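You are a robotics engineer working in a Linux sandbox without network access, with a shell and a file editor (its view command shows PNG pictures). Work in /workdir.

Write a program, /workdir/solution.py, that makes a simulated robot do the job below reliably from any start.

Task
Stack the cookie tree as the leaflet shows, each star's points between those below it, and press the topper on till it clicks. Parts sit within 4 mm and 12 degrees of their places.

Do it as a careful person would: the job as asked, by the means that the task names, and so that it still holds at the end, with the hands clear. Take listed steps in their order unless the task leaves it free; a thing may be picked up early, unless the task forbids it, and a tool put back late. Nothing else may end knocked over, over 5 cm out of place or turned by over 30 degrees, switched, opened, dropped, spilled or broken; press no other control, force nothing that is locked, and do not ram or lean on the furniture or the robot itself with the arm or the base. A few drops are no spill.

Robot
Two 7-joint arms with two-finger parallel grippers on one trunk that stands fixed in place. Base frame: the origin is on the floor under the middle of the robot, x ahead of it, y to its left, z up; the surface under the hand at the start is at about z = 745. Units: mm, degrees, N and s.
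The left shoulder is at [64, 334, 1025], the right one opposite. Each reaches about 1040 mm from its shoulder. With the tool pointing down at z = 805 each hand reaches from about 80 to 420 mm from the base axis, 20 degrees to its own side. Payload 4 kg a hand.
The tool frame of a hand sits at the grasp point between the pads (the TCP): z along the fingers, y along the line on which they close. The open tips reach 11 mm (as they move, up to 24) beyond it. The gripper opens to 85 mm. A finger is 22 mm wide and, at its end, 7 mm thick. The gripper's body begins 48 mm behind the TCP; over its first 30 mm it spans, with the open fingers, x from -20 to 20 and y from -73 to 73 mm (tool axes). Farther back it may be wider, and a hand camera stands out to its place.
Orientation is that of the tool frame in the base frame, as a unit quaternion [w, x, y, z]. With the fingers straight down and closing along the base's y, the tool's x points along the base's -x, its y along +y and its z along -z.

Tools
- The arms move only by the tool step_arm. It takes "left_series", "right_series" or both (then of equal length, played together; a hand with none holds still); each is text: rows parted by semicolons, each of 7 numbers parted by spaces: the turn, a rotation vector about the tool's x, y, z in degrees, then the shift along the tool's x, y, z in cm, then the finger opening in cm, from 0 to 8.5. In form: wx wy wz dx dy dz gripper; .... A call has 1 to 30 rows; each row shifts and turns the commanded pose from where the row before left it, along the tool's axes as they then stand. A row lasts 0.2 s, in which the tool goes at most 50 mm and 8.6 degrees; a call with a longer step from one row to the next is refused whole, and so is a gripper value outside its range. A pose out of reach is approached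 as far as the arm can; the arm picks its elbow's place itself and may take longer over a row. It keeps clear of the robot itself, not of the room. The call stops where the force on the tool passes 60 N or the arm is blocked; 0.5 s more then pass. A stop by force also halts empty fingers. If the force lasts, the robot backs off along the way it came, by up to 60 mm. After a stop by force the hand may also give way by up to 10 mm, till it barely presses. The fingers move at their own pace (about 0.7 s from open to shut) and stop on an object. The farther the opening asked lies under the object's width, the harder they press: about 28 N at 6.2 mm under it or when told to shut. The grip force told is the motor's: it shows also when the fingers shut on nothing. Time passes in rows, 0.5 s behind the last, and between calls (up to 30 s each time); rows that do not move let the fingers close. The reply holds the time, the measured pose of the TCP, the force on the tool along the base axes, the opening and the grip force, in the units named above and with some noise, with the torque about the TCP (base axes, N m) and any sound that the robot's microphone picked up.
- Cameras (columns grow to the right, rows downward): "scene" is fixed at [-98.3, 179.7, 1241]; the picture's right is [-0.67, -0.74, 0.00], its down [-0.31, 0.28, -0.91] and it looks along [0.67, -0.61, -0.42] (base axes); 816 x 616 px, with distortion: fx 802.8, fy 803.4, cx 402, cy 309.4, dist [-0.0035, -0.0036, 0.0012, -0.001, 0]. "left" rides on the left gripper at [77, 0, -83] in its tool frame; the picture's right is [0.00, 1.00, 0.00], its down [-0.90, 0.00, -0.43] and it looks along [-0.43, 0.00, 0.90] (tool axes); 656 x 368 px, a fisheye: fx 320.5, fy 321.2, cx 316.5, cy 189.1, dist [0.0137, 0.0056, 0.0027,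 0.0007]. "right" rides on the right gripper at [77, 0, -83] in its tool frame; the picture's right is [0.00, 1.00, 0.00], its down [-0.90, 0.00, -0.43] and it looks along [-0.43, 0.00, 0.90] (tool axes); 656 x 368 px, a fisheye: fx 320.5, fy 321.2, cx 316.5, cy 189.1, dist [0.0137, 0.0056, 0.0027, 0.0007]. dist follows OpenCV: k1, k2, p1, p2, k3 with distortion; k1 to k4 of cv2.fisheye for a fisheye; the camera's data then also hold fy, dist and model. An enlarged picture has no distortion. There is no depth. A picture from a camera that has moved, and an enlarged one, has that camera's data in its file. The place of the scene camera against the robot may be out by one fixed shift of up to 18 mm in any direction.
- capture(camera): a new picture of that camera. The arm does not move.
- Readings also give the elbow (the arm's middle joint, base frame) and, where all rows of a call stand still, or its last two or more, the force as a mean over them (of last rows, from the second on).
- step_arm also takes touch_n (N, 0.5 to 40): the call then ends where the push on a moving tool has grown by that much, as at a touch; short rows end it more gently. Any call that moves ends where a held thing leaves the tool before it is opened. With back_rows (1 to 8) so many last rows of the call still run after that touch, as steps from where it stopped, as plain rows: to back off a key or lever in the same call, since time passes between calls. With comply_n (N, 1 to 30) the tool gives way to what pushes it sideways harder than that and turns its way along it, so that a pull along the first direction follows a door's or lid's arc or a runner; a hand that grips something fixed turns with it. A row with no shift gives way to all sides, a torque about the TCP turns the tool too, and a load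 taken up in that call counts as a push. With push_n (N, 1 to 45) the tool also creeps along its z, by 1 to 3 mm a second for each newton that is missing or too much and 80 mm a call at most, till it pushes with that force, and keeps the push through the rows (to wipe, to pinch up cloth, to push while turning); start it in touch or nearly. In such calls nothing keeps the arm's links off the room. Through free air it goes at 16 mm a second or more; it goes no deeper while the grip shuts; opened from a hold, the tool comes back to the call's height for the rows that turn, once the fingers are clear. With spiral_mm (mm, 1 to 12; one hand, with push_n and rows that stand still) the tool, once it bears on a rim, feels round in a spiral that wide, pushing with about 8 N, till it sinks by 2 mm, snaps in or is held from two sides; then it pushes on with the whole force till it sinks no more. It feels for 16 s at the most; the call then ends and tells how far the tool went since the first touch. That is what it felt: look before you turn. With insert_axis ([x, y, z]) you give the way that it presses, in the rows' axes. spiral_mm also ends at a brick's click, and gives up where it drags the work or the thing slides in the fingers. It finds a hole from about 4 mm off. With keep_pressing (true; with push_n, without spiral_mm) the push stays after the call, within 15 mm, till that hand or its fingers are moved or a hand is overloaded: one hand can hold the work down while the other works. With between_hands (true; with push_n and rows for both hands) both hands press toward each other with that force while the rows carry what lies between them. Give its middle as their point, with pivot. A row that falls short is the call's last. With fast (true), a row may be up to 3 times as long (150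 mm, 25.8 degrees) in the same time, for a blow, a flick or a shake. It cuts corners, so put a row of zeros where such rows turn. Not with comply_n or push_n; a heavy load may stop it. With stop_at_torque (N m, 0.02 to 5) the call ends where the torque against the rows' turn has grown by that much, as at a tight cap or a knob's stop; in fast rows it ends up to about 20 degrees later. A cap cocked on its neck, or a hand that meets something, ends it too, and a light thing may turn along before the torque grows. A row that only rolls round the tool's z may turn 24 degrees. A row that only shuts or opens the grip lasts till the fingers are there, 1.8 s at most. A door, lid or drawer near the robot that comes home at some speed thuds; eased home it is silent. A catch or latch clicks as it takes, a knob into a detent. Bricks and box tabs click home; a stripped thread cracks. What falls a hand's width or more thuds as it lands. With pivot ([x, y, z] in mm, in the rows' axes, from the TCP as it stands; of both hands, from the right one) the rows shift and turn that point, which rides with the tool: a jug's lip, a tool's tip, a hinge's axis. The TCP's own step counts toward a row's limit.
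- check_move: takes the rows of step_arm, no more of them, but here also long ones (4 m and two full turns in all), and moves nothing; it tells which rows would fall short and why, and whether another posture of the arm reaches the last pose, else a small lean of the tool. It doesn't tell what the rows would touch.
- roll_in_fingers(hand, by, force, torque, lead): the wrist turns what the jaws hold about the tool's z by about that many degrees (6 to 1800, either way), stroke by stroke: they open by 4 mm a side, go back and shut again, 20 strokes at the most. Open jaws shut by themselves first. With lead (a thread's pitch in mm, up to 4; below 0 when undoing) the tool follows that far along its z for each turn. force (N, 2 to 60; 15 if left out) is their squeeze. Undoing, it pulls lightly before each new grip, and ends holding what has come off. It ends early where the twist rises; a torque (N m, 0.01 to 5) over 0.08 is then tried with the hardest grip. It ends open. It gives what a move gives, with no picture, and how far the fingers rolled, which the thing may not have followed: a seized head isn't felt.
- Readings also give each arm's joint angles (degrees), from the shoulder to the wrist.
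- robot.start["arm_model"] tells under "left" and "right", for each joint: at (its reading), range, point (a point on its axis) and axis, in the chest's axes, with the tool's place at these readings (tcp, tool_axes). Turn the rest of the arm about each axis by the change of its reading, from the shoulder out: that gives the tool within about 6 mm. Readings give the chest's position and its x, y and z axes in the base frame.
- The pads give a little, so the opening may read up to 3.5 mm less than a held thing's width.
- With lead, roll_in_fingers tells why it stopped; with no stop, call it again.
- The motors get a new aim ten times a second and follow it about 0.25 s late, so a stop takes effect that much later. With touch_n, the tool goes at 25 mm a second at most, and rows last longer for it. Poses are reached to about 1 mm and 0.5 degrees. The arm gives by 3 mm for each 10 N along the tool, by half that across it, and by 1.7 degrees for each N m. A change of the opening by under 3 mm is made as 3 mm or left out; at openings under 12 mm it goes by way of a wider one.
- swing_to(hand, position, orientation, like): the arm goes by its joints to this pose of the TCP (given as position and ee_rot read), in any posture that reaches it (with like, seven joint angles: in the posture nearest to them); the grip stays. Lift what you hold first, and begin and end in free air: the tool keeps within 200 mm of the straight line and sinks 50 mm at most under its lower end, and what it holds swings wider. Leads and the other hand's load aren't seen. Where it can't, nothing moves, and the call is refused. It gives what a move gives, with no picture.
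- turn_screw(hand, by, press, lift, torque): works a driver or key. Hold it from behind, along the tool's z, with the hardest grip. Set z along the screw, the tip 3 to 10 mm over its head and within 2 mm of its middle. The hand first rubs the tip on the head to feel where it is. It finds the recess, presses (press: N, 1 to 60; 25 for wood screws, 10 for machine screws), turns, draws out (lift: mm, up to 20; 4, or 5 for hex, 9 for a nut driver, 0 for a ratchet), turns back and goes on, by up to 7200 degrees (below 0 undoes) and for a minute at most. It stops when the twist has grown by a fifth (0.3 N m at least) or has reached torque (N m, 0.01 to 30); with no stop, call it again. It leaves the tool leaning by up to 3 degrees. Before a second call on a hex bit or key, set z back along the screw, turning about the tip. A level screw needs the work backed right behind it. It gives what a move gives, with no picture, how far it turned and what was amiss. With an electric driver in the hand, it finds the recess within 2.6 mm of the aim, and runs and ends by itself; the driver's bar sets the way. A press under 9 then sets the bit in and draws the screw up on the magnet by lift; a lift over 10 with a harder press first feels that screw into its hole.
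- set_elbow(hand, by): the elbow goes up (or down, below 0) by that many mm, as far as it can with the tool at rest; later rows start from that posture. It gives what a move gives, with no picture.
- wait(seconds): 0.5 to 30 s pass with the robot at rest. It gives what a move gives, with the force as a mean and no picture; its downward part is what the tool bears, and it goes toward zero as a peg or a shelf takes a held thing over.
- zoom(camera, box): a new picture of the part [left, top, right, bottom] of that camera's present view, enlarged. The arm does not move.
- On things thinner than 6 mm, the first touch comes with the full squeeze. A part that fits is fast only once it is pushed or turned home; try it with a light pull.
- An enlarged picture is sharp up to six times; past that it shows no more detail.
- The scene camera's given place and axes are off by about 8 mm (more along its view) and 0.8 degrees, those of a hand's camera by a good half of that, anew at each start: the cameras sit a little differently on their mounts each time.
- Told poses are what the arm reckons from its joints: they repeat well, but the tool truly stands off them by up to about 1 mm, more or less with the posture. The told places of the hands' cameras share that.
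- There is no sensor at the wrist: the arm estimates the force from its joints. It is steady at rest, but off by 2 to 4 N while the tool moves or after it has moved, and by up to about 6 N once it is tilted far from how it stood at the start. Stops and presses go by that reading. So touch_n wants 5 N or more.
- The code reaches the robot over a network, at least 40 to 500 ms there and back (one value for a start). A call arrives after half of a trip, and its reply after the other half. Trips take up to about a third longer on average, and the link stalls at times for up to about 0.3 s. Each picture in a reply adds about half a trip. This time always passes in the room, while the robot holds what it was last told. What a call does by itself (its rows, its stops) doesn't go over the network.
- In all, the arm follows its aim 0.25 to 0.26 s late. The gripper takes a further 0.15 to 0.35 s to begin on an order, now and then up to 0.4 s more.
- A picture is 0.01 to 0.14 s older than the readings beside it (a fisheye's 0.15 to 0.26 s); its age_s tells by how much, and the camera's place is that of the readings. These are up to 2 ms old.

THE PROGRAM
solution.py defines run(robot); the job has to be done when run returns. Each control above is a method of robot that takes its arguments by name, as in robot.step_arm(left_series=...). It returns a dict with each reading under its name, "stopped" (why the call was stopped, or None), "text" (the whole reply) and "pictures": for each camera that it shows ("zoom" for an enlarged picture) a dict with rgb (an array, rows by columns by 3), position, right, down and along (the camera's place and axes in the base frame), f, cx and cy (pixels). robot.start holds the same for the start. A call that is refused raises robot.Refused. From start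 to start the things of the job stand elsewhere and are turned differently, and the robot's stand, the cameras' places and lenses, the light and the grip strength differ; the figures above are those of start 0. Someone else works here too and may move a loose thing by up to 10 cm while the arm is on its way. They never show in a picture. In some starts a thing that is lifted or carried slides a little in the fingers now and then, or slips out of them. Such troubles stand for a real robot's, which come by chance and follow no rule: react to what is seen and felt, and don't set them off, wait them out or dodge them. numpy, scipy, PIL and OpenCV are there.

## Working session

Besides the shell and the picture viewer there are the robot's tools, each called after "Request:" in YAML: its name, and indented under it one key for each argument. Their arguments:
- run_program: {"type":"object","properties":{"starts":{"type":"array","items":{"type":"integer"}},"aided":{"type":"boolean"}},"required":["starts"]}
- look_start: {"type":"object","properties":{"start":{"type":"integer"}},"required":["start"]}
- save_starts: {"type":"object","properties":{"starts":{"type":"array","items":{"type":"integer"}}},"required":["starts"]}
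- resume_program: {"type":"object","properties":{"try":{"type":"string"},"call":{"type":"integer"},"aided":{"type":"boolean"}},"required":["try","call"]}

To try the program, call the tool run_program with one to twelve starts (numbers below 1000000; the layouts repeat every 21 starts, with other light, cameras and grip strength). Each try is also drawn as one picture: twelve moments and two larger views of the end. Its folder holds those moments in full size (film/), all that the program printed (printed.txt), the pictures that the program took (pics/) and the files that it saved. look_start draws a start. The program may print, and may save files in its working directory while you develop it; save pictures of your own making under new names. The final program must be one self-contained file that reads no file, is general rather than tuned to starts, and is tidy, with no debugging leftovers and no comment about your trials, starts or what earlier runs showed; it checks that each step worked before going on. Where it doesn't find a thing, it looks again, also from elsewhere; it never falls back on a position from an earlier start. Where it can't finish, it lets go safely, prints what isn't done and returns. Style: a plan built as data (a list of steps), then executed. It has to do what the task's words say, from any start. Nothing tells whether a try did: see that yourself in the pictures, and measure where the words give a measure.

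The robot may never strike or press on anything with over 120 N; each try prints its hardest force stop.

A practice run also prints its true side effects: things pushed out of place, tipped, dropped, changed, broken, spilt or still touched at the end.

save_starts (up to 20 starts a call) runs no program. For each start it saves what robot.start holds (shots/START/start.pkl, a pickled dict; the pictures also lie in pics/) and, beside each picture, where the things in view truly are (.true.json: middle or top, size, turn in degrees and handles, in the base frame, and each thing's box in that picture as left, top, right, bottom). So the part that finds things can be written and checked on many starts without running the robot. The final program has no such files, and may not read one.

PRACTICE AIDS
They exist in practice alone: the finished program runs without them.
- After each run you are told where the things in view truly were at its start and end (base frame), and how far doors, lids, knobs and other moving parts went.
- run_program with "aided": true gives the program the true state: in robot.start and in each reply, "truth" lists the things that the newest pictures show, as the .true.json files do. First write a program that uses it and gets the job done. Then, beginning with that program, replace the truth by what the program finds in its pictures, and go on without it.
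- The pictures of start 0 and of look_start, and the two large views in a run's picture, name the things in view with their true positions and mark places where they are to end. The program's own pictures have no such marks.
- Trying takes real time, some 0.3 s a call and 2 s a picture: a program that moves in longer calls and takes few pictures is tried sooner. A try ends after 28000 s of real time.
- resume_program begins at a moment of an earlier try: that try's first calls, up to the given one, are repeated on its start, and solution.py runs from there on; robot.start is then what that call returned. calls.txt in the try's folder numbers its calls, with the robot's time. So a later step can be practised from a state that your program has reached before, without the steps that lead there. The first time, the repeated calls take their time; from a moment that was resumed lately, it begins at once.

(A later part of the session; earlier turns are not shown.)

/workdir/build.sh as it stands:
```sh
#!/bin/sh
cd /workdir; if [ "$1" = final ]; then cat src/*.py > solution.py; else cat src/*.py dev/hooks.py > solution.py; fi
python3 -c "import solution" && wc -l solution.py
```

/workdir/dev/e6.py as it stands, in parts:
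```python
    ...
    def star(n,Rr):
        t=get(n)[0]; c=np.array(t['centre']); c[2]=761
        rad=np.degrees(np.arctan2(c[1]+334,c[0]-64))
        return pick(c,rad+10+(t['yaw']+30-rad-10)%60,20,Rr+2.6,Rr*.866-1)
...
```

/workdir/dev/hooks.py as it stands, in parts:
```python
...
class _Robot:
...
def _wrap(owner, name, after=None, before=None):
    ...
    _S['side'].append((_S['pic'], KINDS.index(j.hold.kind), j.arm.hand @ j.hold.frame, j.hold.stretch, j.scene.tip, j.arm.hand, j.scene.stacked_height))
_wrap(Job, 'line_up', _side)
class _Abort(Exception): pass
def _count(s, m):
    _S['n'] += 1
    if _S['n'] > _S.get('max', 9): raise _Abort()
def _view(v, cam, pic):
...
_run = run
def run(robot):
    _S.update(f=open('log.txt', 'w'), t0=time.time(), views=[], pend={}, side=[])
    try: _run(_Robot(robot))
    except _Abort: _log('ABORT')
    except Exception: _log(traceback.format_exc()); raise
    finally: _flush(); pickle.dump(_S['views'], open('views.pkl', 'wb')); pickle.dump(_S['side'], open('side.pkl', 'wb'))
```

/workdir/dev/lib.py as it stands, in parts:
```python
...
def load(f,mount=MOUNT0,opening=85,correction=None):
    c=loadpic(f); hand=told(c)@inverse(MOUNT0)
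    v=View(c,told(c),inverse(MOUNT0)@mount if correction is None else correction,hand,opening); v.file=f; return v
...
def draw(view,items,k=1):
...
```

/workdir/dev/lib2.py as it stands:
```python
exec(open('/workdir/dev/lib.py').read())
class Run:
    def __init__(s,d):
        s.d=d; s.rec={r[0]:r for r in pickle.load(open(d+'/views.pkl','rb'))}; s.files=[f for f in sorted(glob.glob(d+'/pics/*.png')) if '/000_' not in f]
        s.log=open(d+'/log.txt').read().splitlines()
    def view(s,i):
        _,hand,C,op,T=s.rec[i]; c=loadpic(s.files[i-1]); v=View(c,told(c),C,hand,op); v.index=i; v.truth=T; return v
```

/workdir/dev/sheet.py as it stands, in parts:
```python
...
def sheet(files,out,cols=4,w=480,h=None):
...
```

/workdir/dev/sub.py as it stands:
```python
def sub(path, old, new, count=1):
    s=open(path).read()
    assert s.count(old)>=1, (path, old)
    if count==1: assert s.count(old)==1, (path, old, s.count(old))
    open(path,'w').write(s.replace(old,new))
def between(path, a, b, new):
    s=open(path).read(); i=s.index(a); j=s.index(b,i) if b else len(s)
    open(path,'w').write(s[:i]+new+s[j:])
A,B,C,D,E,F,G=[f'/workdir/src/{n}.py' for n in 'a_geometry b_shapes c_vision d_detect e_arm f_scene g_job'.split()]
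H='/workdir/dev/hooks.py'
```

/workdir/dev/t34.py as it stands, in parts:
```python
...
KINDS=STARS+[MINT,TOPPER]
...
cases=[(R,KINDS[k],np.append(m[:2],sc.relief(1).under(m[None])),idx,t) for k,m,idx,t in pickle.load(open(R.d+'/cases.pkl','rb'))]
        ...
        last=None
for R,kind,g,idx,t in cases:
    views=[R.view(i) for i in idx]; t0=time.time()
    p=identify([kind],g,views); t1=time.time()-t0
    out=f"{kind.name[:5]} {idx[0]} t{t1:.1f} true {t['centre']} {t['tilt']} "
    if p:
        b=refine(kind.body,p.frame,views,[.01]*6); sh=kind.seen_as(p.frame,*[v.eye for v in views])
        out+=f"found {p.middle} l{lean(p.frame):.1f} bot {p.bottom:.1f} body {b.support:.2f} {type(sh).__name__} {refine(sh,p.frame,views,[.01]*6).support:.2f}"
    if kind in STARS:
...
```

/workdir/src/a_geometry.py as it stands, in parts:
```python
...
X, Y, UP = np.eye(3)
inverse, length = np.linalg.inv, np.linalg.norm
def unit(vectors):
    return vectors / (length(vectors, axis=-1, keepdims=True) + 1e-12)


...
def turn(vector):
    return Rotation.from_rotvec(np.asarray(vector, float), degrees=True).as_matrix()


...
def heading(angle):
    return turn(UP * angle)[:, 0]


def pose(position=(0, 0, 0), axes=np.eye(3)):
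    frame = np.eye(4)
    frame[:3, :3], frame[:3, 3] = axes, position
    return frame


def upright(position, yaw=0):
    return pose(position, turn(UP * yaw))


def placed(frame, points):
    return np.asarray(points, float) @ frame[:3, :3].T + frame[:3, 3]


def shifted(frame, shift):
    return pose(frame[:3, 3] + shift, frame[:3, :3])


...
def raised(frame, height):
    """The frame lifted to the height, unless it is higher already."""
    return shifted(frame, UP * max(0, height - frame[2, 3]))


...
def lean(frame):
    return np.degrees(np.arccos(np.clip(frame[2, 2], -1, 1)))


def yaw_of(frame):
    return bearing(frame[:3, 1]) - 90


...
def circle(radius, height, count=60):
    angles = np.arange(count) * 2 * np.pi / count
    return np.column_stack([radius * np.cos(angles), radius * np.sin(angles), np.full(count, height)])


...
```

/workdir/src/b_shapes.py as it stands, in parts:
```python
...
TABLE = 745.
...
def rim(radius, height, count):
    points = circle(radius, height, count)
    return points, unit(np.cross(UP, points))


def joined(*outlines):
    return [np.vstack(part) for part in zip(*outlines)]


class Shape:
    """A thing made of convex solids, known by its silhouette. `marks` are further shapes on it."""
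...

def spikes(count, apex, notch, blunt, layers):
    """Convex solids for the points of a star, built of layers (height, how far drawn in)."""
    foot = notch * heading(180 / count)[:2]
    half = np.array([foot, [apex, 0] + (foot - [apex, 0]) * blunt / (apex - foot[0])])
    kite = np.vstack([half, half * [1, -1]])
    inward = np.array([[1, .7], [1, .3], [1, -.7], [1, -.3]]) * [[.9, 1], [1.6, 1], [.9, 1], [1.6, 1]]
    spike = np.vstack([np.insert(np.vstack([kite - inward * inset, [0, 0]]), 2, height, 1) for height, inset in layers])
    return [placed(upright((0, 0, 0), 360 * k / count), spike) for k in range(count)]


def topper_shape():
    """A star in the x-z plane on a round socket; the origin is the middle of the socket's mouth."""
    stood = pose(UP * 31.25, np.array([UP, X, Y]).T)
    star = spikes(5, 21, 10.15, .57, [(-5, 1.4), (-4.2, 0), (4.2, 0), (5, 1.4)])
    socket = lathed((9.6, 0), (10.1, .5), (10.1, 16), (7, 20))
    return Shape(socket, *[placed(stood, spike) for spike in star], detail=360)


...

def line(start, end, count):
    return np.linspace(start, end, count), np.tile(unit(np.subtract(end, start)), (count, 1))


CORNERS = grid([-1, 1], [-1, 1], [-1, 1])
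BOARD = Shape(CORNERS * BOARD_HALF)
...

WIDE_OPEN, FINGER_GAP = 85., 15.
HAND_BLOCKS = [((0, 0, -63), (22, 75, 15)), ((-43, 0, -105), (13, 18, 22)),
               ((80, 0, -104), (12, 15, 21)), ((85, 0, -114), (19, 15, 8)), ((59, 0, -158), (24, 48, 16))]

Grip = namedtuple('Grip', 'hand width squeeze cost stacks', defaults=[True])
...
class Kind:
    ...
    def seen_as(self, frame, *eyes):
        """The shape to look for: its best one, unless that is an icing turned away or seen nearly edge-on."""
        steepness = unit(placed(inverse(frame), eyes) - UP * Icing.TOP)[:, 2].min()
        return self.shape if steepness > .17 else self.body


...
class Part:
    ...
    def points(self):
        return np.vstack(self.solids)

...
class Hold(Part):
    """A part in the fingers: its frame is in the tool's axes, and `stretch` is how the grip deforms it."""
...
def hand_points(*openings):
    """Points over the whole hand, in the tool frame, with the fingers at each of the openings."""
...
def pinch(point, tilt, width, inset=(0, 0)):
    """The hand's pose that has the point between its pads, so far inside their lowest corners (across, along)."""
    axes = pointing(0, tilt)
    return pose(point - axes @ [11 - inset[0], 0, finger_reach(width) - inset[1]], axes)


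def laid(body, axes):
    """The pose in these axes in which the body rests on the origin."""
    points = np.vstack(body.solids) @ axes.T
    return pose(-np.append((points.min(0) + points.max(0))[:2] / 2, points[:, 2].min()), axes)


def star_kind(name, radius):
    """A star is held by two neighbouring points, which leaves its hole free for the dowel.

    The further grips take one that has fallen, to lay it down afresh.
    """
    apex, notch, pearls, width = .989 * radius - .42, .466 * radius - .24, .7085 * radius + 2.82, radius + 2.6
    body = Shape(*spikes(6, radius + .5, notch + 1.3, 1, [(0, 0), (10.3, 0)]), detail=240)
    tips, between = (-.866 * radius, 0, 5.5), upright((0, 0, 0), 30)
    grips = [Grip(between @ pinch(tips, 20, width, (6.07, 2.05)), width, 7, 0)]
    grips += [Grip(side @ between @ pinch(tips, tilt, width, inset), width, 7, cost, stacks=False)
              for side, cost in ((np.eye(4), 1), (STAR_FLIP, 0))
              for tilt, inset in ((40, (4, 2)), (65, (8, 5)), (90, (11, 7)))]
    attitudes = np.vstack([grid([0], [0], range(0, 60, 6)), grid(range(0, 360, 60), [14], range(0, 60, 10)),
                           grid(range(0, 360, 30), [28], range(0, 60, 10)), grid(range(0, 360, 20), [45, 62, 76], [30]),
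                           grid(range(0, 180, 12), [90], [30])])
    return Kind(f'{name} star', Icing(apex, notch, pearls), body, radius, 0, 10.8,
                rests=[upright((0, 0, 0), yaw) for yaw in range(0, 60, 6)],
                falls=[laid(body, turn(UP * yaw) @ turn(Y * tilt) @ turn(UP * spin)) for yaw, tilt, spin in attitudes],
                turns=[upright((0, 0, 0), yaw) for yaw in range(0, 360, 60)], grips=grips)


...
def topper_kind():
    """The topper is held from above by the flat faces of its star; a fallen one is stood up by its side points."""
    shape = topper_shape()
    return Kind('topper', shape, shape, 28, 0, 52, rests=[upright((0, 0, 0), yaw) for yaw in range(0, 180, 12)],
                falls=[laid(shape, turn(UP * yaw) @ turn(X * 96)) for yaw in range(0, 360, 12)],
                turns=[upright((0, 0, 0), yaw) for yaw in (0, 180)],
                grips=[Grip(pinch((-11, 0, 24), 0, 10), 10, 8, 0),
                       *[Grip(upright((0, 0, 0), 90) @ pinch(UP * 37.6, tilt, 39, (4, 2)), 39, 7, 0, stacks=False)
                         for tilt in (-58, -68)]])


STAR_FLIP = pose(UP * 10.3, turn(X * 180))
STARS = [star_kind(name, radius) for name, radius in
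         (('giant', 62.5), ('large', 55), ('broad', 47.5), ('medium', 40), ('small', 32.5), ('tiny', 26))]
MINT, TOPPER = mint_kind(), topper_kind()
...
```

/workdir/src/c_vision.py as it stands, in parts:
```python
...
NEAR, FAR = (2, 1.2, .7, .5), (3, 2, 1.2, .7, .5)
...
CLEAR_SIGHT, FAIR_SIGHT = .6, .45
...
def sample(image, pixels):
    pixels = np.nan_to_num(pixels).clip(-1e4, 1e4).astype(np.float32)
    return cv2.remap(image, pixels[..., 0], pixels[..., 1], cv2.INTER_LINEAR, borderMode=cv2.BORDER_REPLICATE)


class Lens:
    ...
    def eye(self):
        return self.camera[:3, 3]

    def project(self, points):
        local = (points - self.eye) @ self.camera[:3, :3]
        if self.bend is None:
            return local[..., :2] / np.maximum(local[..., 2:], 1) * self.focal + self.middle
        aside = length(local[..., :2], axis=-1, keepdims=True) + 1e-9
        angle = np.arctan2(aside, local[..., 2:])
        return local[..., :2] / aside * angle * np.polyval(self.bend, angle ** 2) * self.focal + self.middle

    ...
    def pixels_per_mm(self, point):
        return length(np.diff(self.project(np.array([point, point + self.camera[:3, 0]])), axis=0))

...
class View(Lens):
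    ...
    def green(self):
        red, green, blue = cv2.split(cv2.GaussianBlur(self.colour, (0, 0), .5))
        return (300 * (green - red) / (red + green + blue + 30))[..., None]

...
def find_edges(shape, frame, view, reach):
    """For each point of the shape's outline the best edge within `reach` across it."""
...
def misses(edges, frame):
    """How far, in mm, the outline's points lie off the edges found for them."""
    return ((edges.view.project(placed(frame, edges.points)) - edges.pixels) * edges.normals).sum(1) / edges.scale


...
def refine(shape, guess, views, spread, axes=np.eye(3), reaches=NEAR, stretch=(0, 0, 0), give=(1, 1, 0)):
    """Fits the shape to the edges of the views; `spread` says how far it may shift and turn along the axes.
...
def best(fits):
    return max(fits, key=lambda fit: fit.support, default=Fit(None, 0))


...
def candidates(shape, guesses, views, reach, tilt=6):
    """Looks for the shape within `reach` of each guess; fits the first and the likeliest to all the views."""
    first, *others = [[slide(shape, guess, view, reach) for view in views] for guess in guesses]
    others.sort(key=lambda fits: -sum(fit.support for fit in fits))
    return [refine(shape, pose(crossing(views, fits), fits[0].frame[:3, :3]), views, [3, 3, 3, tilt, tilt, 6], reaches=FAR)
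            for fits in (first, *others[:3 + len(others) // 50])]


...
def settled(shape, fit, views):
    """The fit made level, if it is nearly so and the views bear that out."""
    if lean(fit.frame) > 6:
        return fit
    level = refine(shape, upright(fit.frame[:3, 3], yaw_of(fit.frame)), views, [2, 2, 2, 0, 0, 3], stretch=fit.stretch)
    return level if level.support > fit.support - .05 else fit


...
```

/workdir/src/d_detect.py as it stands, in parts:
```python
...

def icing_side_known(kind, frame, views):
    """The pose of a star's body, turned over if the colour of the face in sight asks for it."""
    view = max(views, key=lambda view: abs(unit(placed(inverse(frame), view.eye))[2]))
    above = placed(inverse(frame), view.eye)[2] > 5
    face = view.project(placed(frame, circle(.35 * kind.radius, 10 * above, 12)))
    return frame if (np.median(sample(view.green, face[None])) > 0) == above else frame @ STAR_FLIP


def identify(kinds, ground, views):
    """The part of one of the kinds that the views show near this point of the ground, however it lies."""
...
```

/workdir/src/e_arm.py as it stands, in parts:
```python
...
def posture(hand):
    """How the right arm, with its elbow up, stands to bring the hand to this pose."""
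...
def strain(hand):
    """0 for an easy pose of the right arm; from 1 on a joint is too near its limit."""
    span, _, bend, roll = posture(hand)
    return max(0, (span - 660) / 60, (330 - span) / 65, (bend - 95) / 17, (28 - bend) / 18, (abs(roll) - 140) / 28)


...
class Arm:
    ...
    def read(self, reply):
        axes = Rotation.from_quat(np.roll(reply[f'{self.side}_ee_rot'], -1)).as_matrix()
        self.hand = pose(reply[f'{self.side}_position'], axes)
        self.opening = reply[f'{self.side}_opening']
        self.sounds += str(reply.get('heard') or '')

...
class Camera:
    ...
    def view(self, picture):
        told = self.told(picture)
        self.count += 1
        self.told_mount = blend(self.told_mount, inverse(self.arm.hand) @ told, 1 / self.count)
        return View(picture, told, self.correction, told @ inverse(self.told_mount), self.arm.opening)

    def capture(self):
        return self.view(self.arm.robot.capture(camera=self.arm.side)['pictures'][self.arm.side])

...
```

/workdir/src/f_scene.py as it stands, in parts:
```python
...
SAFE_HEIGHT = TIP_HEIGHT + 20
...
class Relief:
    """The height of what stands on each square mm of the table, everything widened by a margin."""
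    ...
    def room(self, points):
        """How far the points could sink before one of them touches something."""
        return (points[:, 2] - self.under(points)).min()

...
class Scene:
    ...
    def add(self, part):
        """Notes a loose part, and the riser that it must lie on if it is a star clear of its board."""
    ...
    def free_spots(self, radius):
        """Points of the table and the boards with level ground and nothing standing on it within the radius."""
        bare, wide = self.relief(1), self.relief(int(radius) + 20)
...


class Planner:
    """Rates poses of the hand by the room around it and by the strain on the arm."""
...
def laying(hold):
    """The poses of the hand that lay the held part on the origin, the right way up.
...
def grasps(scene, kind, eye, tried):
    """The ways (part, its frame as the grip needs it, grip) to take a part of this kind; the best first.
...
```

View /tmp/s.png

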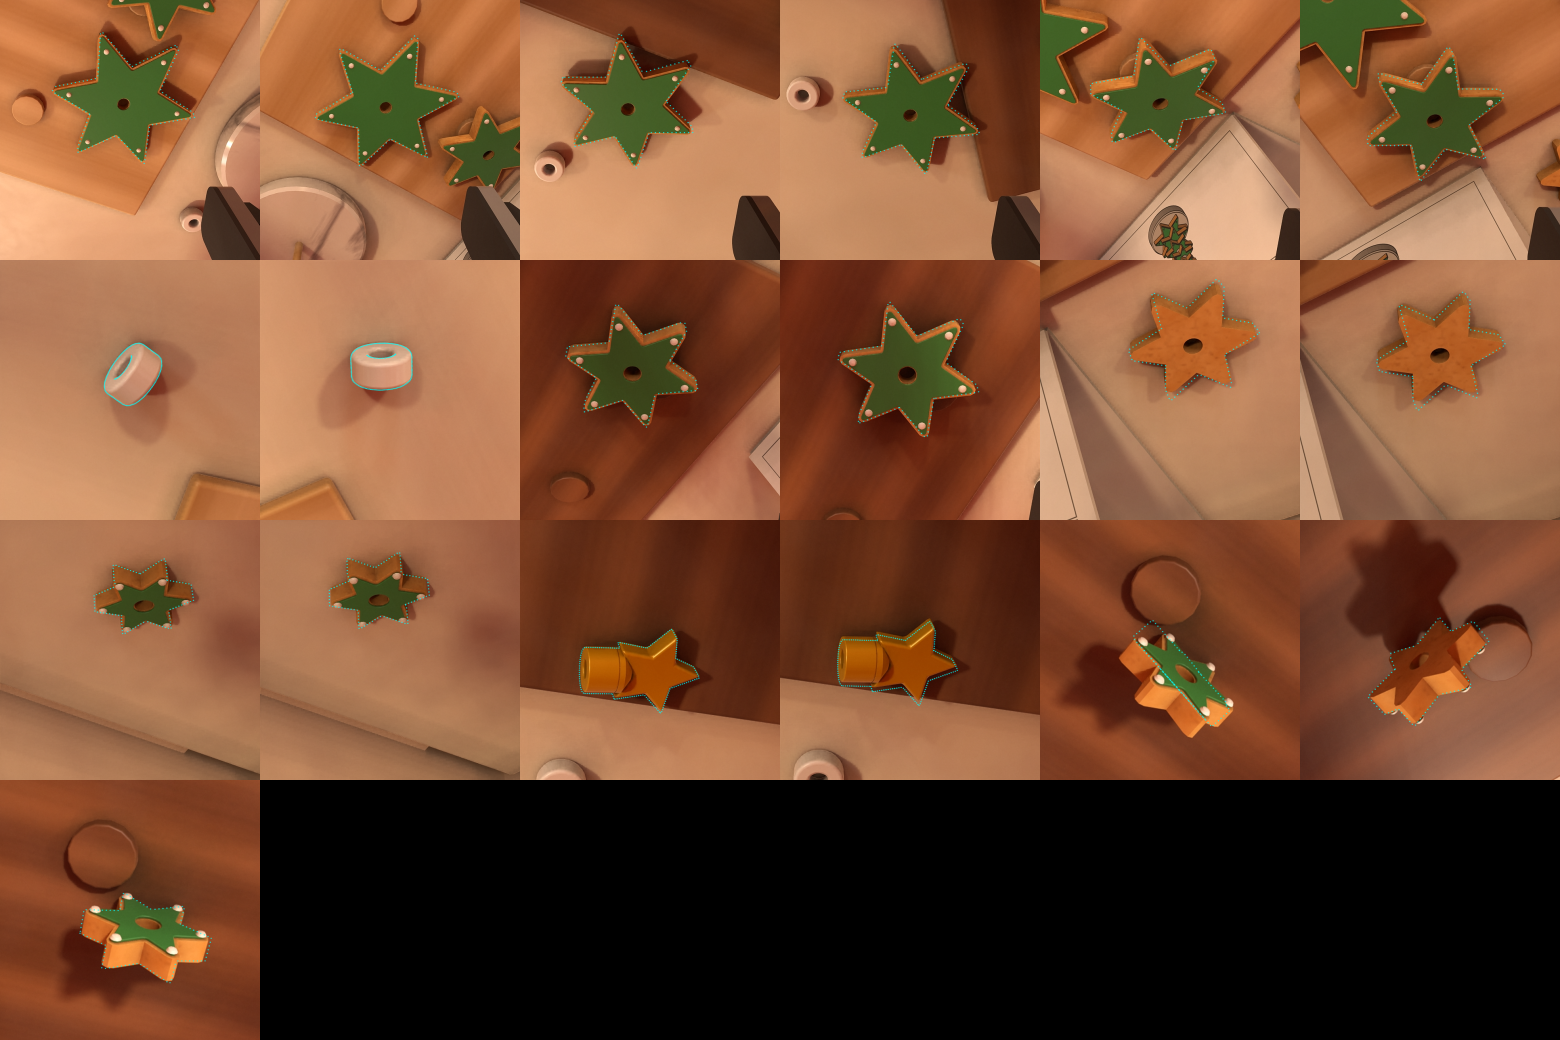

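```bash
cd /workdir; cat > dev/t35.py <<'E'
src=open('/workdir/dev/t34.py').read(); exec(src[:src.index('for R,kind,g,idx,t in cases:\n    views')])
items=[]
for R,kind,g,idx,t in cases:
    if kind not in STARS: continue
    views=[R.view(i) for i in idx]
    if t['tilt']<30: fr=identify([kind],g,views).frame
    elif t['tilt']==180: fr=refine(kind.body,upright(t['centre'],-0+t['yaw'])@pose(UP*-5)@STAR_FLIP,views,[3,3,1,0,0,10],reaches=FAR).frame; fr=best(refine(kind.body,fr@upright((0,0,0),a),views,[3,3,1,0,0,6],reaches=FAR) for a in range(0,60,6)).frame
    else:
        if idx[0]==222: continue
        fr=icing_side_known(kind,best(candidates(kind.body,[shifted(w,g) for w in kind.falls],views,28)).frame,views)
    items.append((kind,fr,views,t))
pickle.dump([(KINDS.index(k),fr,[ (v.index) for v in views],t) for k,fr,views,t in items],open('/tmp/items.pkl','wb'))
ims=[]
for k,fr,views,t in [items[i] for i in (6,8,10,13)]:
    v=views[0]; im=draw(v,[(k.body,fr)],2); c=v.project(Part(k,fr).middle)*2; h=int(v.pixels_per_mm(fr[:3,3])*k.radius*2.3)
    ims.append(im[max(0,int(c[1])-h):int(c[1])+h,max(0,int(c[0])-h):int(c[0])+h])
sheet(ims,'/tmp/s.png',2,620)
E
python3 dev/t35.py
```

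```text
(no output)
```

View /tmp/s.png

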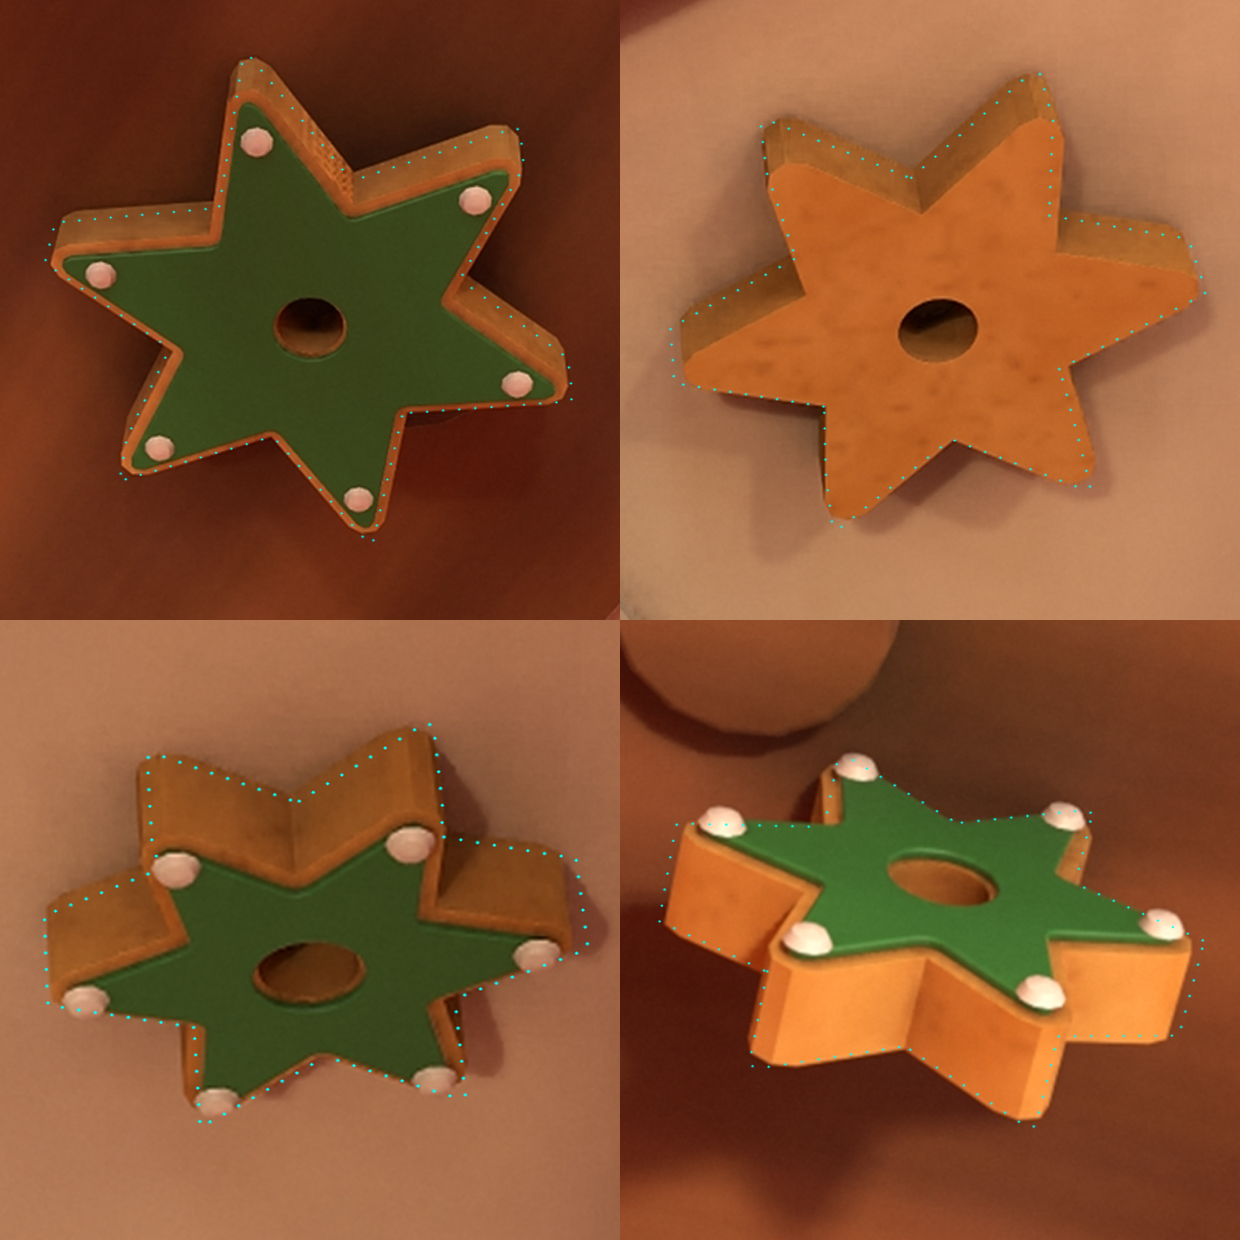

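```bash
cd /workdir; cat > dev/t36.py <<'E'
exec(open('/workdir/dev/lib2.py').read())
from scipy.optimize import minimize
KINDS=STARS+[MINT,TOPPER]; R=Run('runs/020_start0'); R2=Run('runs/018_start59')
I=[(KINDS[k],fr,[(R2 if idx[0]>200 else R).view(i) for i in idx],t) for k,fr,idx,t in pickle.load(open('/tmp/items.pkl','rb'))]
def body(kind,p):
    r=kind.radius; return Shape(*spikes(6,r+p[0],.466*r+p[1],p[2],[(p[4],0),(p[3],0)]),detail=240)
for n,(kind,fr,views,t) in enumerate(I):
    if n%2 and n<12: continue
    free=t['tilt']>30
    p=np.array([2.5,1.3,3.5,10,0.])
    for it in range(3):
        if free: fr=refine(body(kind,p),fr,views,[1,1,1,2,2,2]).frame
        def cost(p):
            b=body(kind,p); return -np.mean([(lambda e:(e.weights*np.exp(-(misses(e,fr)/.6)**2)).mean())(find_edges(b,fr,v,.7)) for v in views])
        r=minimize(cost,p,method='Nelder-Mead',options=dict(maxfev=120,initial_simplex=np.vstack([p,p+np.eye(5)*.7]))); p=r.x
    print(kind.name,t['tilt'],p,round(-r.fun,2),'tip',round(p[0]-p[2],2),refine(body(kind,p),fr,views,[1,1,1,2,2,2]).support)
E
time python3 dev/t36.py
```

```text
giant star 0 [ 3.17  1.75  5.02 10.95 -0.32] 0.86 tip -1.86 0.49442024004407453
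large star 6 [ 3.46  2.06  5.29 10.32  0.32] 0.89 tip -1.83 0.9029751287763145
broad star 7 [2.95 2.07 4.6  8.87 0.01] 0.71 tip -1.66 0.7570833808881774
medium star 8 [ 3.6   2.29  5.14  8.69 -0.01] 0.87 tip -1.54 0.76897954292604
small star 180 [ 1.89  2.14  3.29 12.71  0.51] 0.76 tip -1.4 0.6651883209871057
tiny star 0 [ 2.41  1.94  4.21  9.53 -0.27] 0.78 tip -1.8 0.7366142045886066
tiny star 90 [ 2.45  1.83  4.37  9.81 -0.08] 0.94 tip -1.92 0.9346811967787841
tiny star 90 [ 2.58  2.1   4.24  9.89 -0.24] 0.9 tip -1.66 0.82926033447014
real	0m17.687s
user	0m17.514s
sys	0m0.352s
```

```bash
cd /workdir; cat > /tmp/ed.py <<'E'
exec(open('/workdir/dev/sub.py').read())
between(B,"def spikes(","def topper_shape",'''def spike(count, apex, notch, blunt):
    """The corners of one blunted point of a star."""
    foot = notch * heading(180 / count)[:2]
    half = np.array([foot, [apex, 0] + (foot - [apex, 0]) * blunt / (apex - foot[0])])
    return np.vstack([half, half[::-1] * [1, -1]])


def all_round(count, points):
    return [placed(upright((0, 0, 0), 360 * k / count), points) for k in range(count)]


def prism(corners, *layers):
    """A solid between the corners and the axis, built of layers (height, how far drawn in)."""
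    inward = np.array([[.9, .7], [1.6, .3], [1.6, -.3], [.9, -.7]])
    return np.vstack([np.insert(np.vstack([corners - inward * inset, [0, 0]]), 2, height, 1) for height, inset in layers])


class Cookie(Shape):
    """A star cookie without its icing; the origin is the middle of its underside."""
    THICKNESS = 9.8

    def __init__(self, radius):
        corners = spike(6, 1.02 * radius + 2, .466 * radius + 2, .02 * radius + 3.8)
        super().__init__(*all_round(6, prism(corners, (0, 0), (self.THICKNESS, 0))), detail=200)
        flanks = [line(start, end, 10) for points in all_round(6, np.insert(corners, 2, 0, 1)) for start, end in (points[:2], points[2:])]
        self.flanks = joined(*[(points[1:-1], tangents[1:-1]) for points, tangents in flanks])
        self.inner = joined(self.flanks, rim(5, 0, 24))

    def outline(self, eye):
        """The silhouette and, if the underside shows, its edges."""
        return joined(super().outline(eye), *[self.inner] * int(eye[2] < 0))


''')
sub(B,"        self.flanks = joined(*[(points[1:-1], tangents[1:-1]) for points, tangents in flanks])\n        self.inner = joined(self.flanks, rim(5, 0, 24))\n","        self.inner = joined(rim(5, 0, 24), *[(points[1:-1], tangents[1:-1]) for points, tangents in flanks])\n")
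sub(B,"star = spikes(5, 21, 10.15, .57, [(-5, 1.4), (-4.2, 0), (4.2, 0), (5, 1.4)])","star = all_round(5, prism(spike(5, 21, 10.15, .57), (-5, 1.4), (-4.2, 0), (4.2, 0), (5, 1.4)))")
sub(B,"*[placed(stood, spike) for spike in star]","*[placed(stood, solid) for solid in star]")
s=open(B).read(); i=s.index('def line('); j=s.index('CORNERS = '); ln=s[i:j]; s=s[:i]+s[j:]; s=s.replace('def joined(',ln+'def joined('); open(B,'w').write(s)
sub(B,"    body = Shape(*spikes(6, radius + .5, notch + 1.3, 1, [(0, 0), (10.3, 0)]), detail=240)\n","    body, flip = Cookie(radius), pose(UP * Cookie.THICKNESS, turn(X * 180))\n")
sub(B,"(STAR_FLIP, 0))","(flip, 0))")
sub(B,"STAR_FLIP = pose(UP * 10.3, turn(X * 180))\n","")
sub(B,"falls=[laid(body, turn(UP * yaw) @ turn(Y * tilt) @ turn(UP * spin)) for yaw, tilt, spin in attitudes],","falls=[laid(body, turn(UP * yaw) @ turn(Y * (tilt + over)) @ turn(UP * spin))\n                       for yaw, tilt, spin in attitudes for over in (0, 180)],")
between(D,"def icing_side_known",None,'''def plain_side_shows(kind, frame, views):
    """Whether a view looks onto the underside of a star in this pose, and finds it not green."""
    view = min(views, key=lambda view: unit(placed(inverse(frame), view.eye))[2])
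    face = view.project(placed(frame, circle(.35 * kind.radius, 0, 12)))
    return unit(placed(inverse(frame), view.eye))[2] < -GRAZING and np.median(sample(view.green, face[None])) < 0


def identify(kinds, ground, views):
    """The part of one of the kinds that the views show near this point of the ground, however it lies."""
    for fallen in (False, True):
        found = []
        for kind in kinds:
            guesses = [shifted(way, ground) for way in (kind.falls if fallen else kind.rests)]
            shapes = [kind.seen_as(guess, *[view.eye for view in views]) for guess in guesses]
            for shape in set(shapes):
                own = [guess for guess, other in zip(guesses, shapes) if other is shape]
                found += [(fit, kind, shape) for fit in candidates(shape, own, views, 22 + fallen * kind.radius / 4)
                          if fit.support > CLEAR_SIGHT and TABLE - 3.5 < Part(kind, fit.frame).bottom < ground[2] + 25
                          and (shape is kind.shape or plain_side_shows(kind, fit.frame, views))]
        if found:
            fit, kind, shape = max(found, key=lambda option: option[0].support)
            return Part(kind, settled(shape, fit, views).frame)
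    return None


''')
sub(B,"steepness > .17","steepness > GRAZING")
sub(B,"WIDE_OPEN, FINGER_GAP = 85., 15.\n","WIDE_OPEN, FINGER_GAP = 85., 15.\nGRAZING = .17\n")
between(C,"    if lean(fit.frame) > 6:\n        return fit\n    level","    return level if",'''    over = pose(axes=turn(X * 180 * (lean(fit.frame) > 90)))
    if lean(fit.frame @ over) > 6:
        return fit
    guess = upright(fit.frame[:3, 3], yaw_of(fit.frame @ over)) @ over
    level = refine(shape, guess, views, [2, 2, 2, 0, 0, 3], stretch=fit.stretch)
''')
E
python3 /tmp/ed.py && ./build.sh; python3 - <<'E'
src=open('/workdir/dev/t34.py').read(); exec(src[:src.index('for R,kind,g,idx,t in cases:\n    views')])
_c=candidates; L=[]
def candidates(*a,**k):
    r=_c(*a,**k); L.append((type(a[0]).__name__,[round(float(f.support),2) for f in r])); return r
for R,kind,g,idx,t in cases:
    if t['tilt']<30 and idx[0]!=19: continue
    for gg in (g,g+[14,-12,0]):
        views=[R.view(i) for i in idx]; t0=time.time(); L.clear()
        p=identify([kind],gg,views); t1=time.time()-t0
        print(re.sub(' +',' ',f"{kind.name[:5]} {idx[0]} t{t1:.1f} true {t['centre']} {t['tilt']} "+(f"found {p.middle} l{lean(p.frame):.1f} bot {p.bottom:.1f}" if p else '')),L)
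E
```

```text
1709 solution.py
giant 19 t1.0 true [610.0, -264.0, 760.0] 0 found [ 609.53 -265.12 759.9 ] l0.0 bot 755.0 [('Icing', [0.04, 0.92, 0.28, 0.18])]
giant 19 t1.0 true [610.0, -264.0, 760.0] 0 found [ 609.52 -265.12 759.9 ] l0.0 bot 755.0 [('Icing', [0.05, 0.92, 0.19, 0.42])]
mint 31 t2.3 true [454.0, -16.0, 757.0] 90 found [454.17 -16.55 757.44] l90.4 bot 744.9 [('Mint', [0.27, 0.92, 0.92, 0.59, 0.39])]
mint 31 t2.2 true [454.0, -16.0, 757.0] 90 found [454.17 -16.85 756.75] l90.4 bot 744.2 [('Mint', [0.26, 0.92, 0.62, 0.92, 0.37])]
mint 33 t2.5 true [454.0, -16.0, 757.0] 90 found [454.23 -16.64 756.18] l91.0 bot 743.6 [('Mint', [0.35, 0.92, 0.63, 0.62, 0.92])]
mint 33 t2.3 true [454.0, -16.0, 757.0] 90 found [454.13 -16.55 756.49] l91.0 bot 743.9 [('Mint', [0.37, 0.92, 0.63, 0.53, 0.91])]
small 39 t9.0 true [814.0, -183.0, 750.0] 180 found [ 814.28 -182.72 753.9 ] l180.0 bot 749.0 [('Icing', [0.08, 0.12, 0.18, 0.12]), ('Icing', [0.05, 0.14, 0.11, 0.13, 0.12, 0.19, 0.16]), ('Cookie', [0.26, 0.82, 0.83, 0.24, 0.34, 0.45, 0.83, 0.44])]
small 39 t10.2 true [814.0, -183.0, 750.0] 180 found [ 814.18 -182.66 754.06] l180.0 bot 749.2 [('Icing', [0.13, 0.14, 0.12, 0.12]), ('Icing', [0.13, 0.12, 0.12, 0.11, 0.18, 0.08, 0.19]), ('Cookie', [0.22, 0.83, 0.28, 0.84, 0.83, 0.35, 0.82, 0.26])]
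small 41 t9.7 true [814.0, -183.0, 750.0] 180 found [ 814.89 -182.91 753.93] l180.0 bot 749.0 [('Icing', [0.08, 0.1, 0.1, 0.07]), ('Icing', [0.08, 0.1, 0.1, 0.1, 0.1, 0.06, 0.12]), ('Cookie', [0.24, 0.79, 0.81, 0.79, 0.24, 0.38, 0.76, 0.36])]
small 41 t10.4 true [814.0, -183.0, 750.0] 180 found [ 814.98 -182.99 753.76] l180.0 bot 748.9 [('Icing', [0.08, 0.12, 0.1, 0.1]), ('Icing', [0.09, 0.1, 0.09, 0.07, 0.04, 0.04, 0.12]), ('Cookie', [0.29, 0.79, 0.76, 0.26, 0.79, 0.76, 0.42, 0.21])]
toppe 47 t1.9 true [573.0, -787.0, 764.0] 98 found [ 571.68 -788.01 765.24] l97.9 bot 754.2 [('Shape', [0.26, 0.29, 0.22, 0.29]), ('Shape', [0.21, 0.83, 0.39, 0.51])]
toppe 47 t1.8 true [573.0, -787.0, 764.0] 98 found [ 571.68 -788.1 765.04] l97.8 bot 754.0 [('Shape', [0.29, 0.17, 0.28, 0.18]), ('Shape', [0.16, 0.85, 0.52, 0.39])]
toppe 49 t1.9 true [573.0, -787.0, 764.0] 98 found [ 571.4 -788.79 763.57] l97.6 bot 752.5 [('Shape', [0.25, 0.25, 0.31, 0.23]), ('Shape', [0.17, 0.86, 0.57, 0.4])]
toppe 49 t1.8 true [573.0, -787.0, 764.0] 98 found [ 571.37 -789.22 762.65] l97.5 bot 751.6 [('Shape', [0.3, 0.15, 0.3, 0.23]), ('Shape', [0.13, 0.88, 0.57, 0.42])]
tiny 222 t11.0 true [589.0, -634.0, 778.0] 90 found [ 589.78 -634.18 777.01] l89.9 bot 755.1 [('Icing', [0.07, 0.07, 0.08, 0.07]), ('Cookie', [0.17, 0.62, 0.44, 0.4, 0.46, 0.27, 0.4, 0.38]), ('Icing', [0.12, 0.84, 0.83, 0.83, 0.18, 0.18, 0.2])]
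tiny 222 t10.8 true [589.0, -634.0, 778.0] 90 found [ 590.45 -633.14 774.7 ] l89.8 bot 752.8 [('Icing', [0.1, 0.07, 0.13, 0.13]), ('Cookie', [0.19, 0.62, 0.33, 0.4, 0.2, 0.31, 0.22, 0.3]), ('Icing', [0.12, 0.83, 0.84, 0.68, 0.19, 0.19, 0.85])]
tiny 242 t10.9 true [589.0, -634.0, 778.0] 90 found [ 589.19 -634.22 778.51] l90.3 bot 756.6 [('Icing', [0.15, 0.07, 0.14, 0.09]), ('Cookie', [0.17, 0.87, 0.46, 0.24, 0.26, 0.26, 0.35, 0.24]), ('Icing', [0.13, 0.17, 0.21, 0.1, 0.16, 0.1, 0.11])]
tiny 242 t11.8 true [589.0, -634.0, 778.0] 90 found [ 589.31 -634.39 778.91] l90.3 bot 757.0 [('Icing', [0.1, 0.08, 0.08, 0.07]), ('Cookie', [0.14, 0.87, 0.26, 0.22, 0.27, 0.14, 0.2, 0.24]), ('Icing', [0.11, 0.2, 0.18, 0.1, 0.13, 0.11, 0.09])]
tiny 304 t11.5 true [589.0, -634.0, 778.0] 90 found [ 590.49 -634.12 775.42] l89.5 bot 753.5 [('Icing', [0.13, 0.14, 0.17, 0.16]), ('Cookie', [0.22, 0.63, 0.37, 0.44, 0.43, 0.38, 0.34, 0.26]), ('Icing', [0.11, 0.9, 0.9, 0.35, 0.91, 0.91, 0.18])]
tiny 304 t11.2 true [589.0, -634.0, 778.0] 90 found [ 590.1 -634.38 776.34] l89.6 bot 754.4 [('Icing', [0.12, 0.19, 0.16, 0.1]), ('Cookie', [0.2, 0.63, 0.3, 0.37, 0.37, 0.34, 0.27, 0.3]), ('Icing', [0.14, 0.9, 0.9, 0.9, 0.35, 0.14, 0.43])]
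```

```bash
cd /workdir; cat > dev/t37.py <<'E'
src=open('/workdir/dev/t34.py').read(); exec(src[:src.index('for R,kind,g,idx,t in cases:\n    views')])
if os.path.exists('/tmp/parts.pkl'): P=pickle.load(open('/tmp/parts.pkl','rb'))
else:
    P=[(KINDS.index(kind),identify([kind],g,[R.view(i) for i in idx]).frame) for R,kind,g,idx,t in cases[:16:2]+cases[16:17]]; pickle.dump(P,open('/tmp/parts.pkl','wb'))
for k,f in P[:-1]: sc.add(Part(KINDS[k],f))
eye=MOUNT0[:3,3]
def show(kind):
    t0=time.time(); Gs=grasps(sc,kind,eye,[]); print(kind.name,len(Gs),f't{time.time()-t0:.1f}')
    for part,fr,grip in Gs[:3]:
        h=fr@grip.hand; i=[g is grip for g in kind.grips].index(True)
        path=laying(Hold(kind,inverse(grip.hand),grip))
        print('   grip',i,grip.stacks,h[:3,3],'yaw',round(yaw_of(h)),'tilt',round(180-lean(h)),'camz',round(h[2,0],2),'strain',round(strain(h),2),'lay',len(path),path[0][:3,3],path[-1][:3,3],round(180-lean(path[0])))
    return Gs
for kind in KINDS: show(kind)
sc.loose=[p for p in sc.loose if p.kind not in (STARS[5],STARS[3])]; sc.add(Part(STARS[5],P[-1][1])); show(STARS[5])
for kind,gi in ((STARS[0],4),(STARS[4],4),(STARS[5],6),(TOPPER,1),(MINT,12),(STARS[0],0)):
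    grip=kind.grips[gi]; hold=Hold(kind,inverse(grip.hand),grip); t0=time.time()
    planner,path=Planner(sc),laying(hold); opts=[]; S=sc.free_spots(kind.radius)
    for spot in S:
        for az in range(0,360,30):
            hands=[upright(spot,az)@s for s in path]; opts.append((planner.cost(hands[0],grip)+planner.cost(hands[-1],grip),spot,az))
    ok=sorted([o for o in opts if o[0]<np.inf],key=lambda o:o[0]); print(kind.name,gi,len(S),len(ok),f't{time.time()-t0:.1f}',ok[:2],path[0][:3,3],path[-1][:3,3],len(path))
E
python3 dev/t37.py
```

```text
giant star 4 t0.1
   grip 0 True [ 591.83 -316.94  776.64] yaw 71 tilt 20 camz -0.34 strain 0 lay 1 [-54.75  -0.    21.14] [-54.75  -0.    21.14] 20
   grip 0 True [ 573.5  -223.89  776.64] yaw -49 tilt 20 camz -0.34 strain 0 lay 1 [-54.75  -0.    21.14] [-54.75  -0.    21.14] 20
   grip 1 False [ 590.56 -320.66  776.82] yaw 71 tilt 40 camz -0.64 strain 0 lay 15 [-58.68   0.    21.32] [-58.68   0.    21.32] 40
large star 9 t0.1
   grip 0 True [ 424.62 -745.78  770.8 ] yaw 59 tilt 23 camz -0.39 strain 0 lay 1 [-48.86   0.    22.79] [-48.86   0.    22.79] 20
   grip 0 True [ 401.28 -702.92  768.38] yaw -1 tilt 26 camz -0.43 strain 0.21 lay 1 [-48.86   0.    22.79] [-48.86   0.    22.79] 20
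   grip 0 True [ 475.17 -662.28  775.49] yaw -121 tilt 18 camz -0.3 strain 0 lay 1 [-48.86   0.    22.79] [-48.86   0.    22.79] 20
broad star 4 t0.1
   grip 0 True [ 687.   -285.69  787.85] yaw 47 tilt 17 camz -0.28 strain 0 lay 1 [-42.86   0.    24.15] [-42.86   0.    24.15] 20
   grip 0 True [ 674.17 -244.87  790.2 ] yaw -12 tilt 13 camz -0.23 strain 0.35 lay 1 [-42.86   0.    24.15] [-42.86   0.    24.15] 20
   grip 1 False [ 669.38 -243.81  790.41] yaw -12 tilt 33 camz -0.55 strain 0.7 lay 15 [-47.75  -0.    23.78] [-47.75  -0.    23.78] 40
medium star 3 t0.0
   grip 0 True [ 642.84 -646.05  783.09] yaw 42 tilt 25 camz -0.4 strain 0 lay 1 [-36.77   0.    25.25] [-36.77   0.    25.25] 20
   grip 0 True [ 662.4  -585.46  782.67] yaw -78 tilt 25 camz -0.41 strain 0 lay 1 [-36.77   0.    25.25] [-36.77   0.    25.25] 20
   grip 1 False [ 639.06 -649.61  782.17] yaw 42 tilt 44 camz -0.69 strain 0 lay 15 [-42.01  -0.    24.67] [-42.01  -0.    24.67] 40
small star 1 t0.0
   grip 4 False [ 779.89 -171.75  774.87] yaw -18 tilt 40 camz -0.64 strain 0.07 lay 9 [ 9.34  0.   53.79] [35.61  0.   30.2 ] 70
tiny star 0 t0.0
mint 39 t0.3
   grip 6 True [436.59  -8.96 769.26] yaw -203 tilt 40 camz 0.65 strain 0.14 lay 15 [-7.18 -0.   28.07] [-9.46 -0.   26.97] 40
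   grip 8 True [439.17  -9.98 772.94] yaw -203 tilt 28 camz 0.48 strain 0 lay 15 [-5.32 -0.   30.02] [-10.84  -0.    27.3 ] 40
   grip 6 True [471.74 -23.74 769.51] yaw -23 tilt 40 camz 0.64 strain 0.16 lay 15 [-7.18 -0.   28.07] [-9.46 -0.   26.97] 40
topper 0 t0.0
tiny star 4 t0.0
   grip 6 False [ 590.45 -634.02  815.83] yaw 1 tilt 0 camz 0.0 strain 0.37 lay 1 [33.69  0.   25.24] [33.69  0.   25.24] 70
   grip 3 False [ 589.25 -634.03  815.83] yaw -179 tilt 0 camz -0.0 strain 0 lay 12 [-12.92   0.    49.54] [-30.18   0.    27.39] 40
   grip 2 False [ 578.8  -634.13  814.87] yaw -179 tilt 25 camz 0.42 strain 0.15 lay 12 [-25.5   0.   39.2] [-31.84  -0.    25.99] 40
giant star 4 40 70 t0.2 [(np.float64(3.3271914513396372), array([ 440., -880.,  745.]), 180), (np.float64(3.451212103057138), array([ 410., -880.,  745.]), 180)] [ -3.89   0.   100.88] [59.59  0.   29.24] 12
small star 4 78 153 t0.4 [(np.float64(0.7557604621788961), array([ 620.  , -130.  ,  754.96]), 120), (np.float64(2.097648768454972), array([ 620.  , -730.  ,  754.75]), 210)] [ 9.34  0.   53.79] [35.61  0.   30.2 ] 9
tiny star 6 88 172 t0.5 [(np.float64(1.069609727749051), array([ 620.  , -130.  ,  754.96]), 120), (np.float64(1.2557942260874566), array([ 590.  , -130.  ,  754.96]), 120)] [33.69  0.   25.24] [33.69  0.   25.24] 1
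topper 1 84 311 t0.5 [(np.float64(0.05368534781633116), array([ 650., -880.,  745.]), 90), (np.float64(0.07663286259983977), array([ 620., -880.,  745.]), 90)] [20.9   0.   41.91] [20.9   0.   41.91] 15
mint 12 125 208 t0.7 [(np.float64(0.21695594337816715), array([ 680.  , -790.  ,  754.75]), 90), (np.float64(0.31298041593610776), array([ 680.  , -670.  ,  754.75]), 90)] [19.63 -0.   25.24] [19.63 -0.   25.24] 1
giant star 0 40 351 t0.4 [(np.float64(0.5249981075357067), array([ 440., -880.,  745.]), 0), (np.float64(0.5985760171844652), array([ 410., -880.,  745.]), 0)] [-54.75  -0.    21.14] [-54.75  -0.    21.14] 1
```

```bash
cd /workdir; cat > /tmp/ed.py <<'E'
exec(open('/workdir/dev/sub.py').read())
sub(B,"((40, (4, 2)), (65, (8, 5)), (90, (11, 7)))","((40, (4, 2)), (52, (3.3, 2)), (70, (8, 5)), (90, (11, 7)))")
sub(B,'''*[Grip(upright((0, 0, 0), 90) @ pinch(UP * 37.6, tilt, 39, (4, 2)), 39, 7, 0, stacks=False)
                         for tilt in (-58, -68)]])''','''*[Grip(upright((0, 0, 0), 90) @ pinch(UP * 37.6, tilt, 39, inset), 39, 7, cost, stacks=False)
                         for tilt, inset, cost in ((-62, (18, 2), 0), (-90, (11, 2.5), 2), (90, (11, 2.5), 8))]])''')
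sub(H,"    try: _run(_Robot(robot))\n","""    if robot.start.get('time_s', 1) > 0 or 'left_position' not in robot.start:
        st = dict(robot.wait(seconds=.5)); st['pictures'] = {c: robot.capture(camera=c)['pictures'][c] for c in ('right', 'left', 'scene')}; robot.start = st
    try: _run(_Robot(robot))
""")
sub(H,"_wrap(Job, 'line_up', _side)\n","")
sub(H,"_S.get('max', 9)","_S.get('max', 12)")
E
python3 /tmp/ed.py; ./build.sh; python3 dev/t37.py 2>&1 | grep -A3 -E '^(tiny star|topper) [0-9]+ t' | cut -c1-150; tail -3 runs/020_start0/calls.txt | cut -c1-200
```

```text
1710 solution.py
tiny star 0 t0.0
mint 39 t0.3
   grip 6 True [436.59  -8.96 769.26] yaw -203 tilt 40 camz 0.65 strain 0.14 lay 15 [-7.18 -0.   28.07] [-9.46 -0.   26.97] 40
   grip 8 True [439.17  -9.98 772.94] yaw -203 tilt 28 camz 0.48 strain 0 lay 15 [-5.32 -0.   30.02] [-10.84  -0.    27.3 ] 40
--
topper 0 t0.0
tiny star 5 t0.1
   grip 8 False [ 590.45 -634.02  815.83] yaw 1 tilt 0 camz 0.0 strain 0.37 lay 1 [33.69  0.   25.24] [33.69  0.   25.24] 70
   grip 2 False [ 570.06 -634.23  811.62] yaw -179 tilt 38 camz 0.61 strain 0.17 lay 15 [-28.2    0.    35.38] [-31.76   0.    27.09] 40
   grip 3 False [ 580.18 -634.12  815.72] yaw -179 tilt 20 camz 0.34 strain 0 lay 12 [-23.28  -0.    42.42] [-31.8   -0.    26.97] 40
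228 370.6 s zoom
229 372.3 s step_arm
230 372.4 s zoom
```

```bash
cd /workdir; python3 - <<'E'
src=open('/workdir/dev/t37.py').read(); exec(src[:src.index('def show')])
for kind in (TOPPER,STARS[5]):
    part=[p for p in sc.loose if p.kind is kind][0]; pl=Planner(sc,part); it=Relief(part.solids,1); print(part.frame, part.bottom)
    for s in kind.turns:
        for i,g in enumerate(kind.grips):
            h=part.frame@s@g.hand
            if h[2,2]<-.3 and (kind is TOPPER or strain(h)<1.8):
                pts=placed(h,hand_points(g.width,g.width+15)); print(i,h[:3,3],round(yaw_of(h)),round(180-lean(h)),np.array(posture(h)),round(strain(h),2),round(strain(raised(h,SAFE_HEIGHT+50)),2),'room',round(pl.reliefs[2].room(pts),1),round(it.room(placed(h,hand_points(g.width+15))),1))
E
```

```text
[[  -0.06    0.14    0.99  546.59]
 [   0.99   -0.1     0.07 -790.73]
 [   0.11    0.98   -0.14  766.94]
 [   0.      0.      0.      1.  ]] 754.7510375976562
1 [ 601.34 -788.27  774.05] -177 36 [862.86 -32.95 121.47  43.68] 3.38 3.81 room -5.5 5.0
2 [ 586.57 -789.92  781.28] -177 10 [751.65 -40.35 104.58  44.32] 1.53 2.27 room 1.1 12.0
3 [ 586.57 -789.92  781.28] 3 10 [ 751.65  -40.35  104.58 -135.68] 1.53 2.27 room 1.1 12.0
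[[   0.71   -0.7     0.    750.66]
 [   0.7     0.71    0.   -914.  ]
 [   0.      0.      1.    745.  ]
 [   0.      0.      0.      1.  ]] 745.0
1 [ 729.07 -891.97  771.32] -46 40 [673.13 -38.07  21.94 162.18] 0.79 1.06 room 3.5 4.8
2 [ 726.47 -889.32  769.68] -46 52 [628.06 -37.49   7.64  51.21] 1.13 0.6 room -6.5 3.3
3 [ 723.58 -886.37  759.58] -46 70 [595.95 -36.77  38.26   7.58] 0 0.47 room -56.6 -46.9
```

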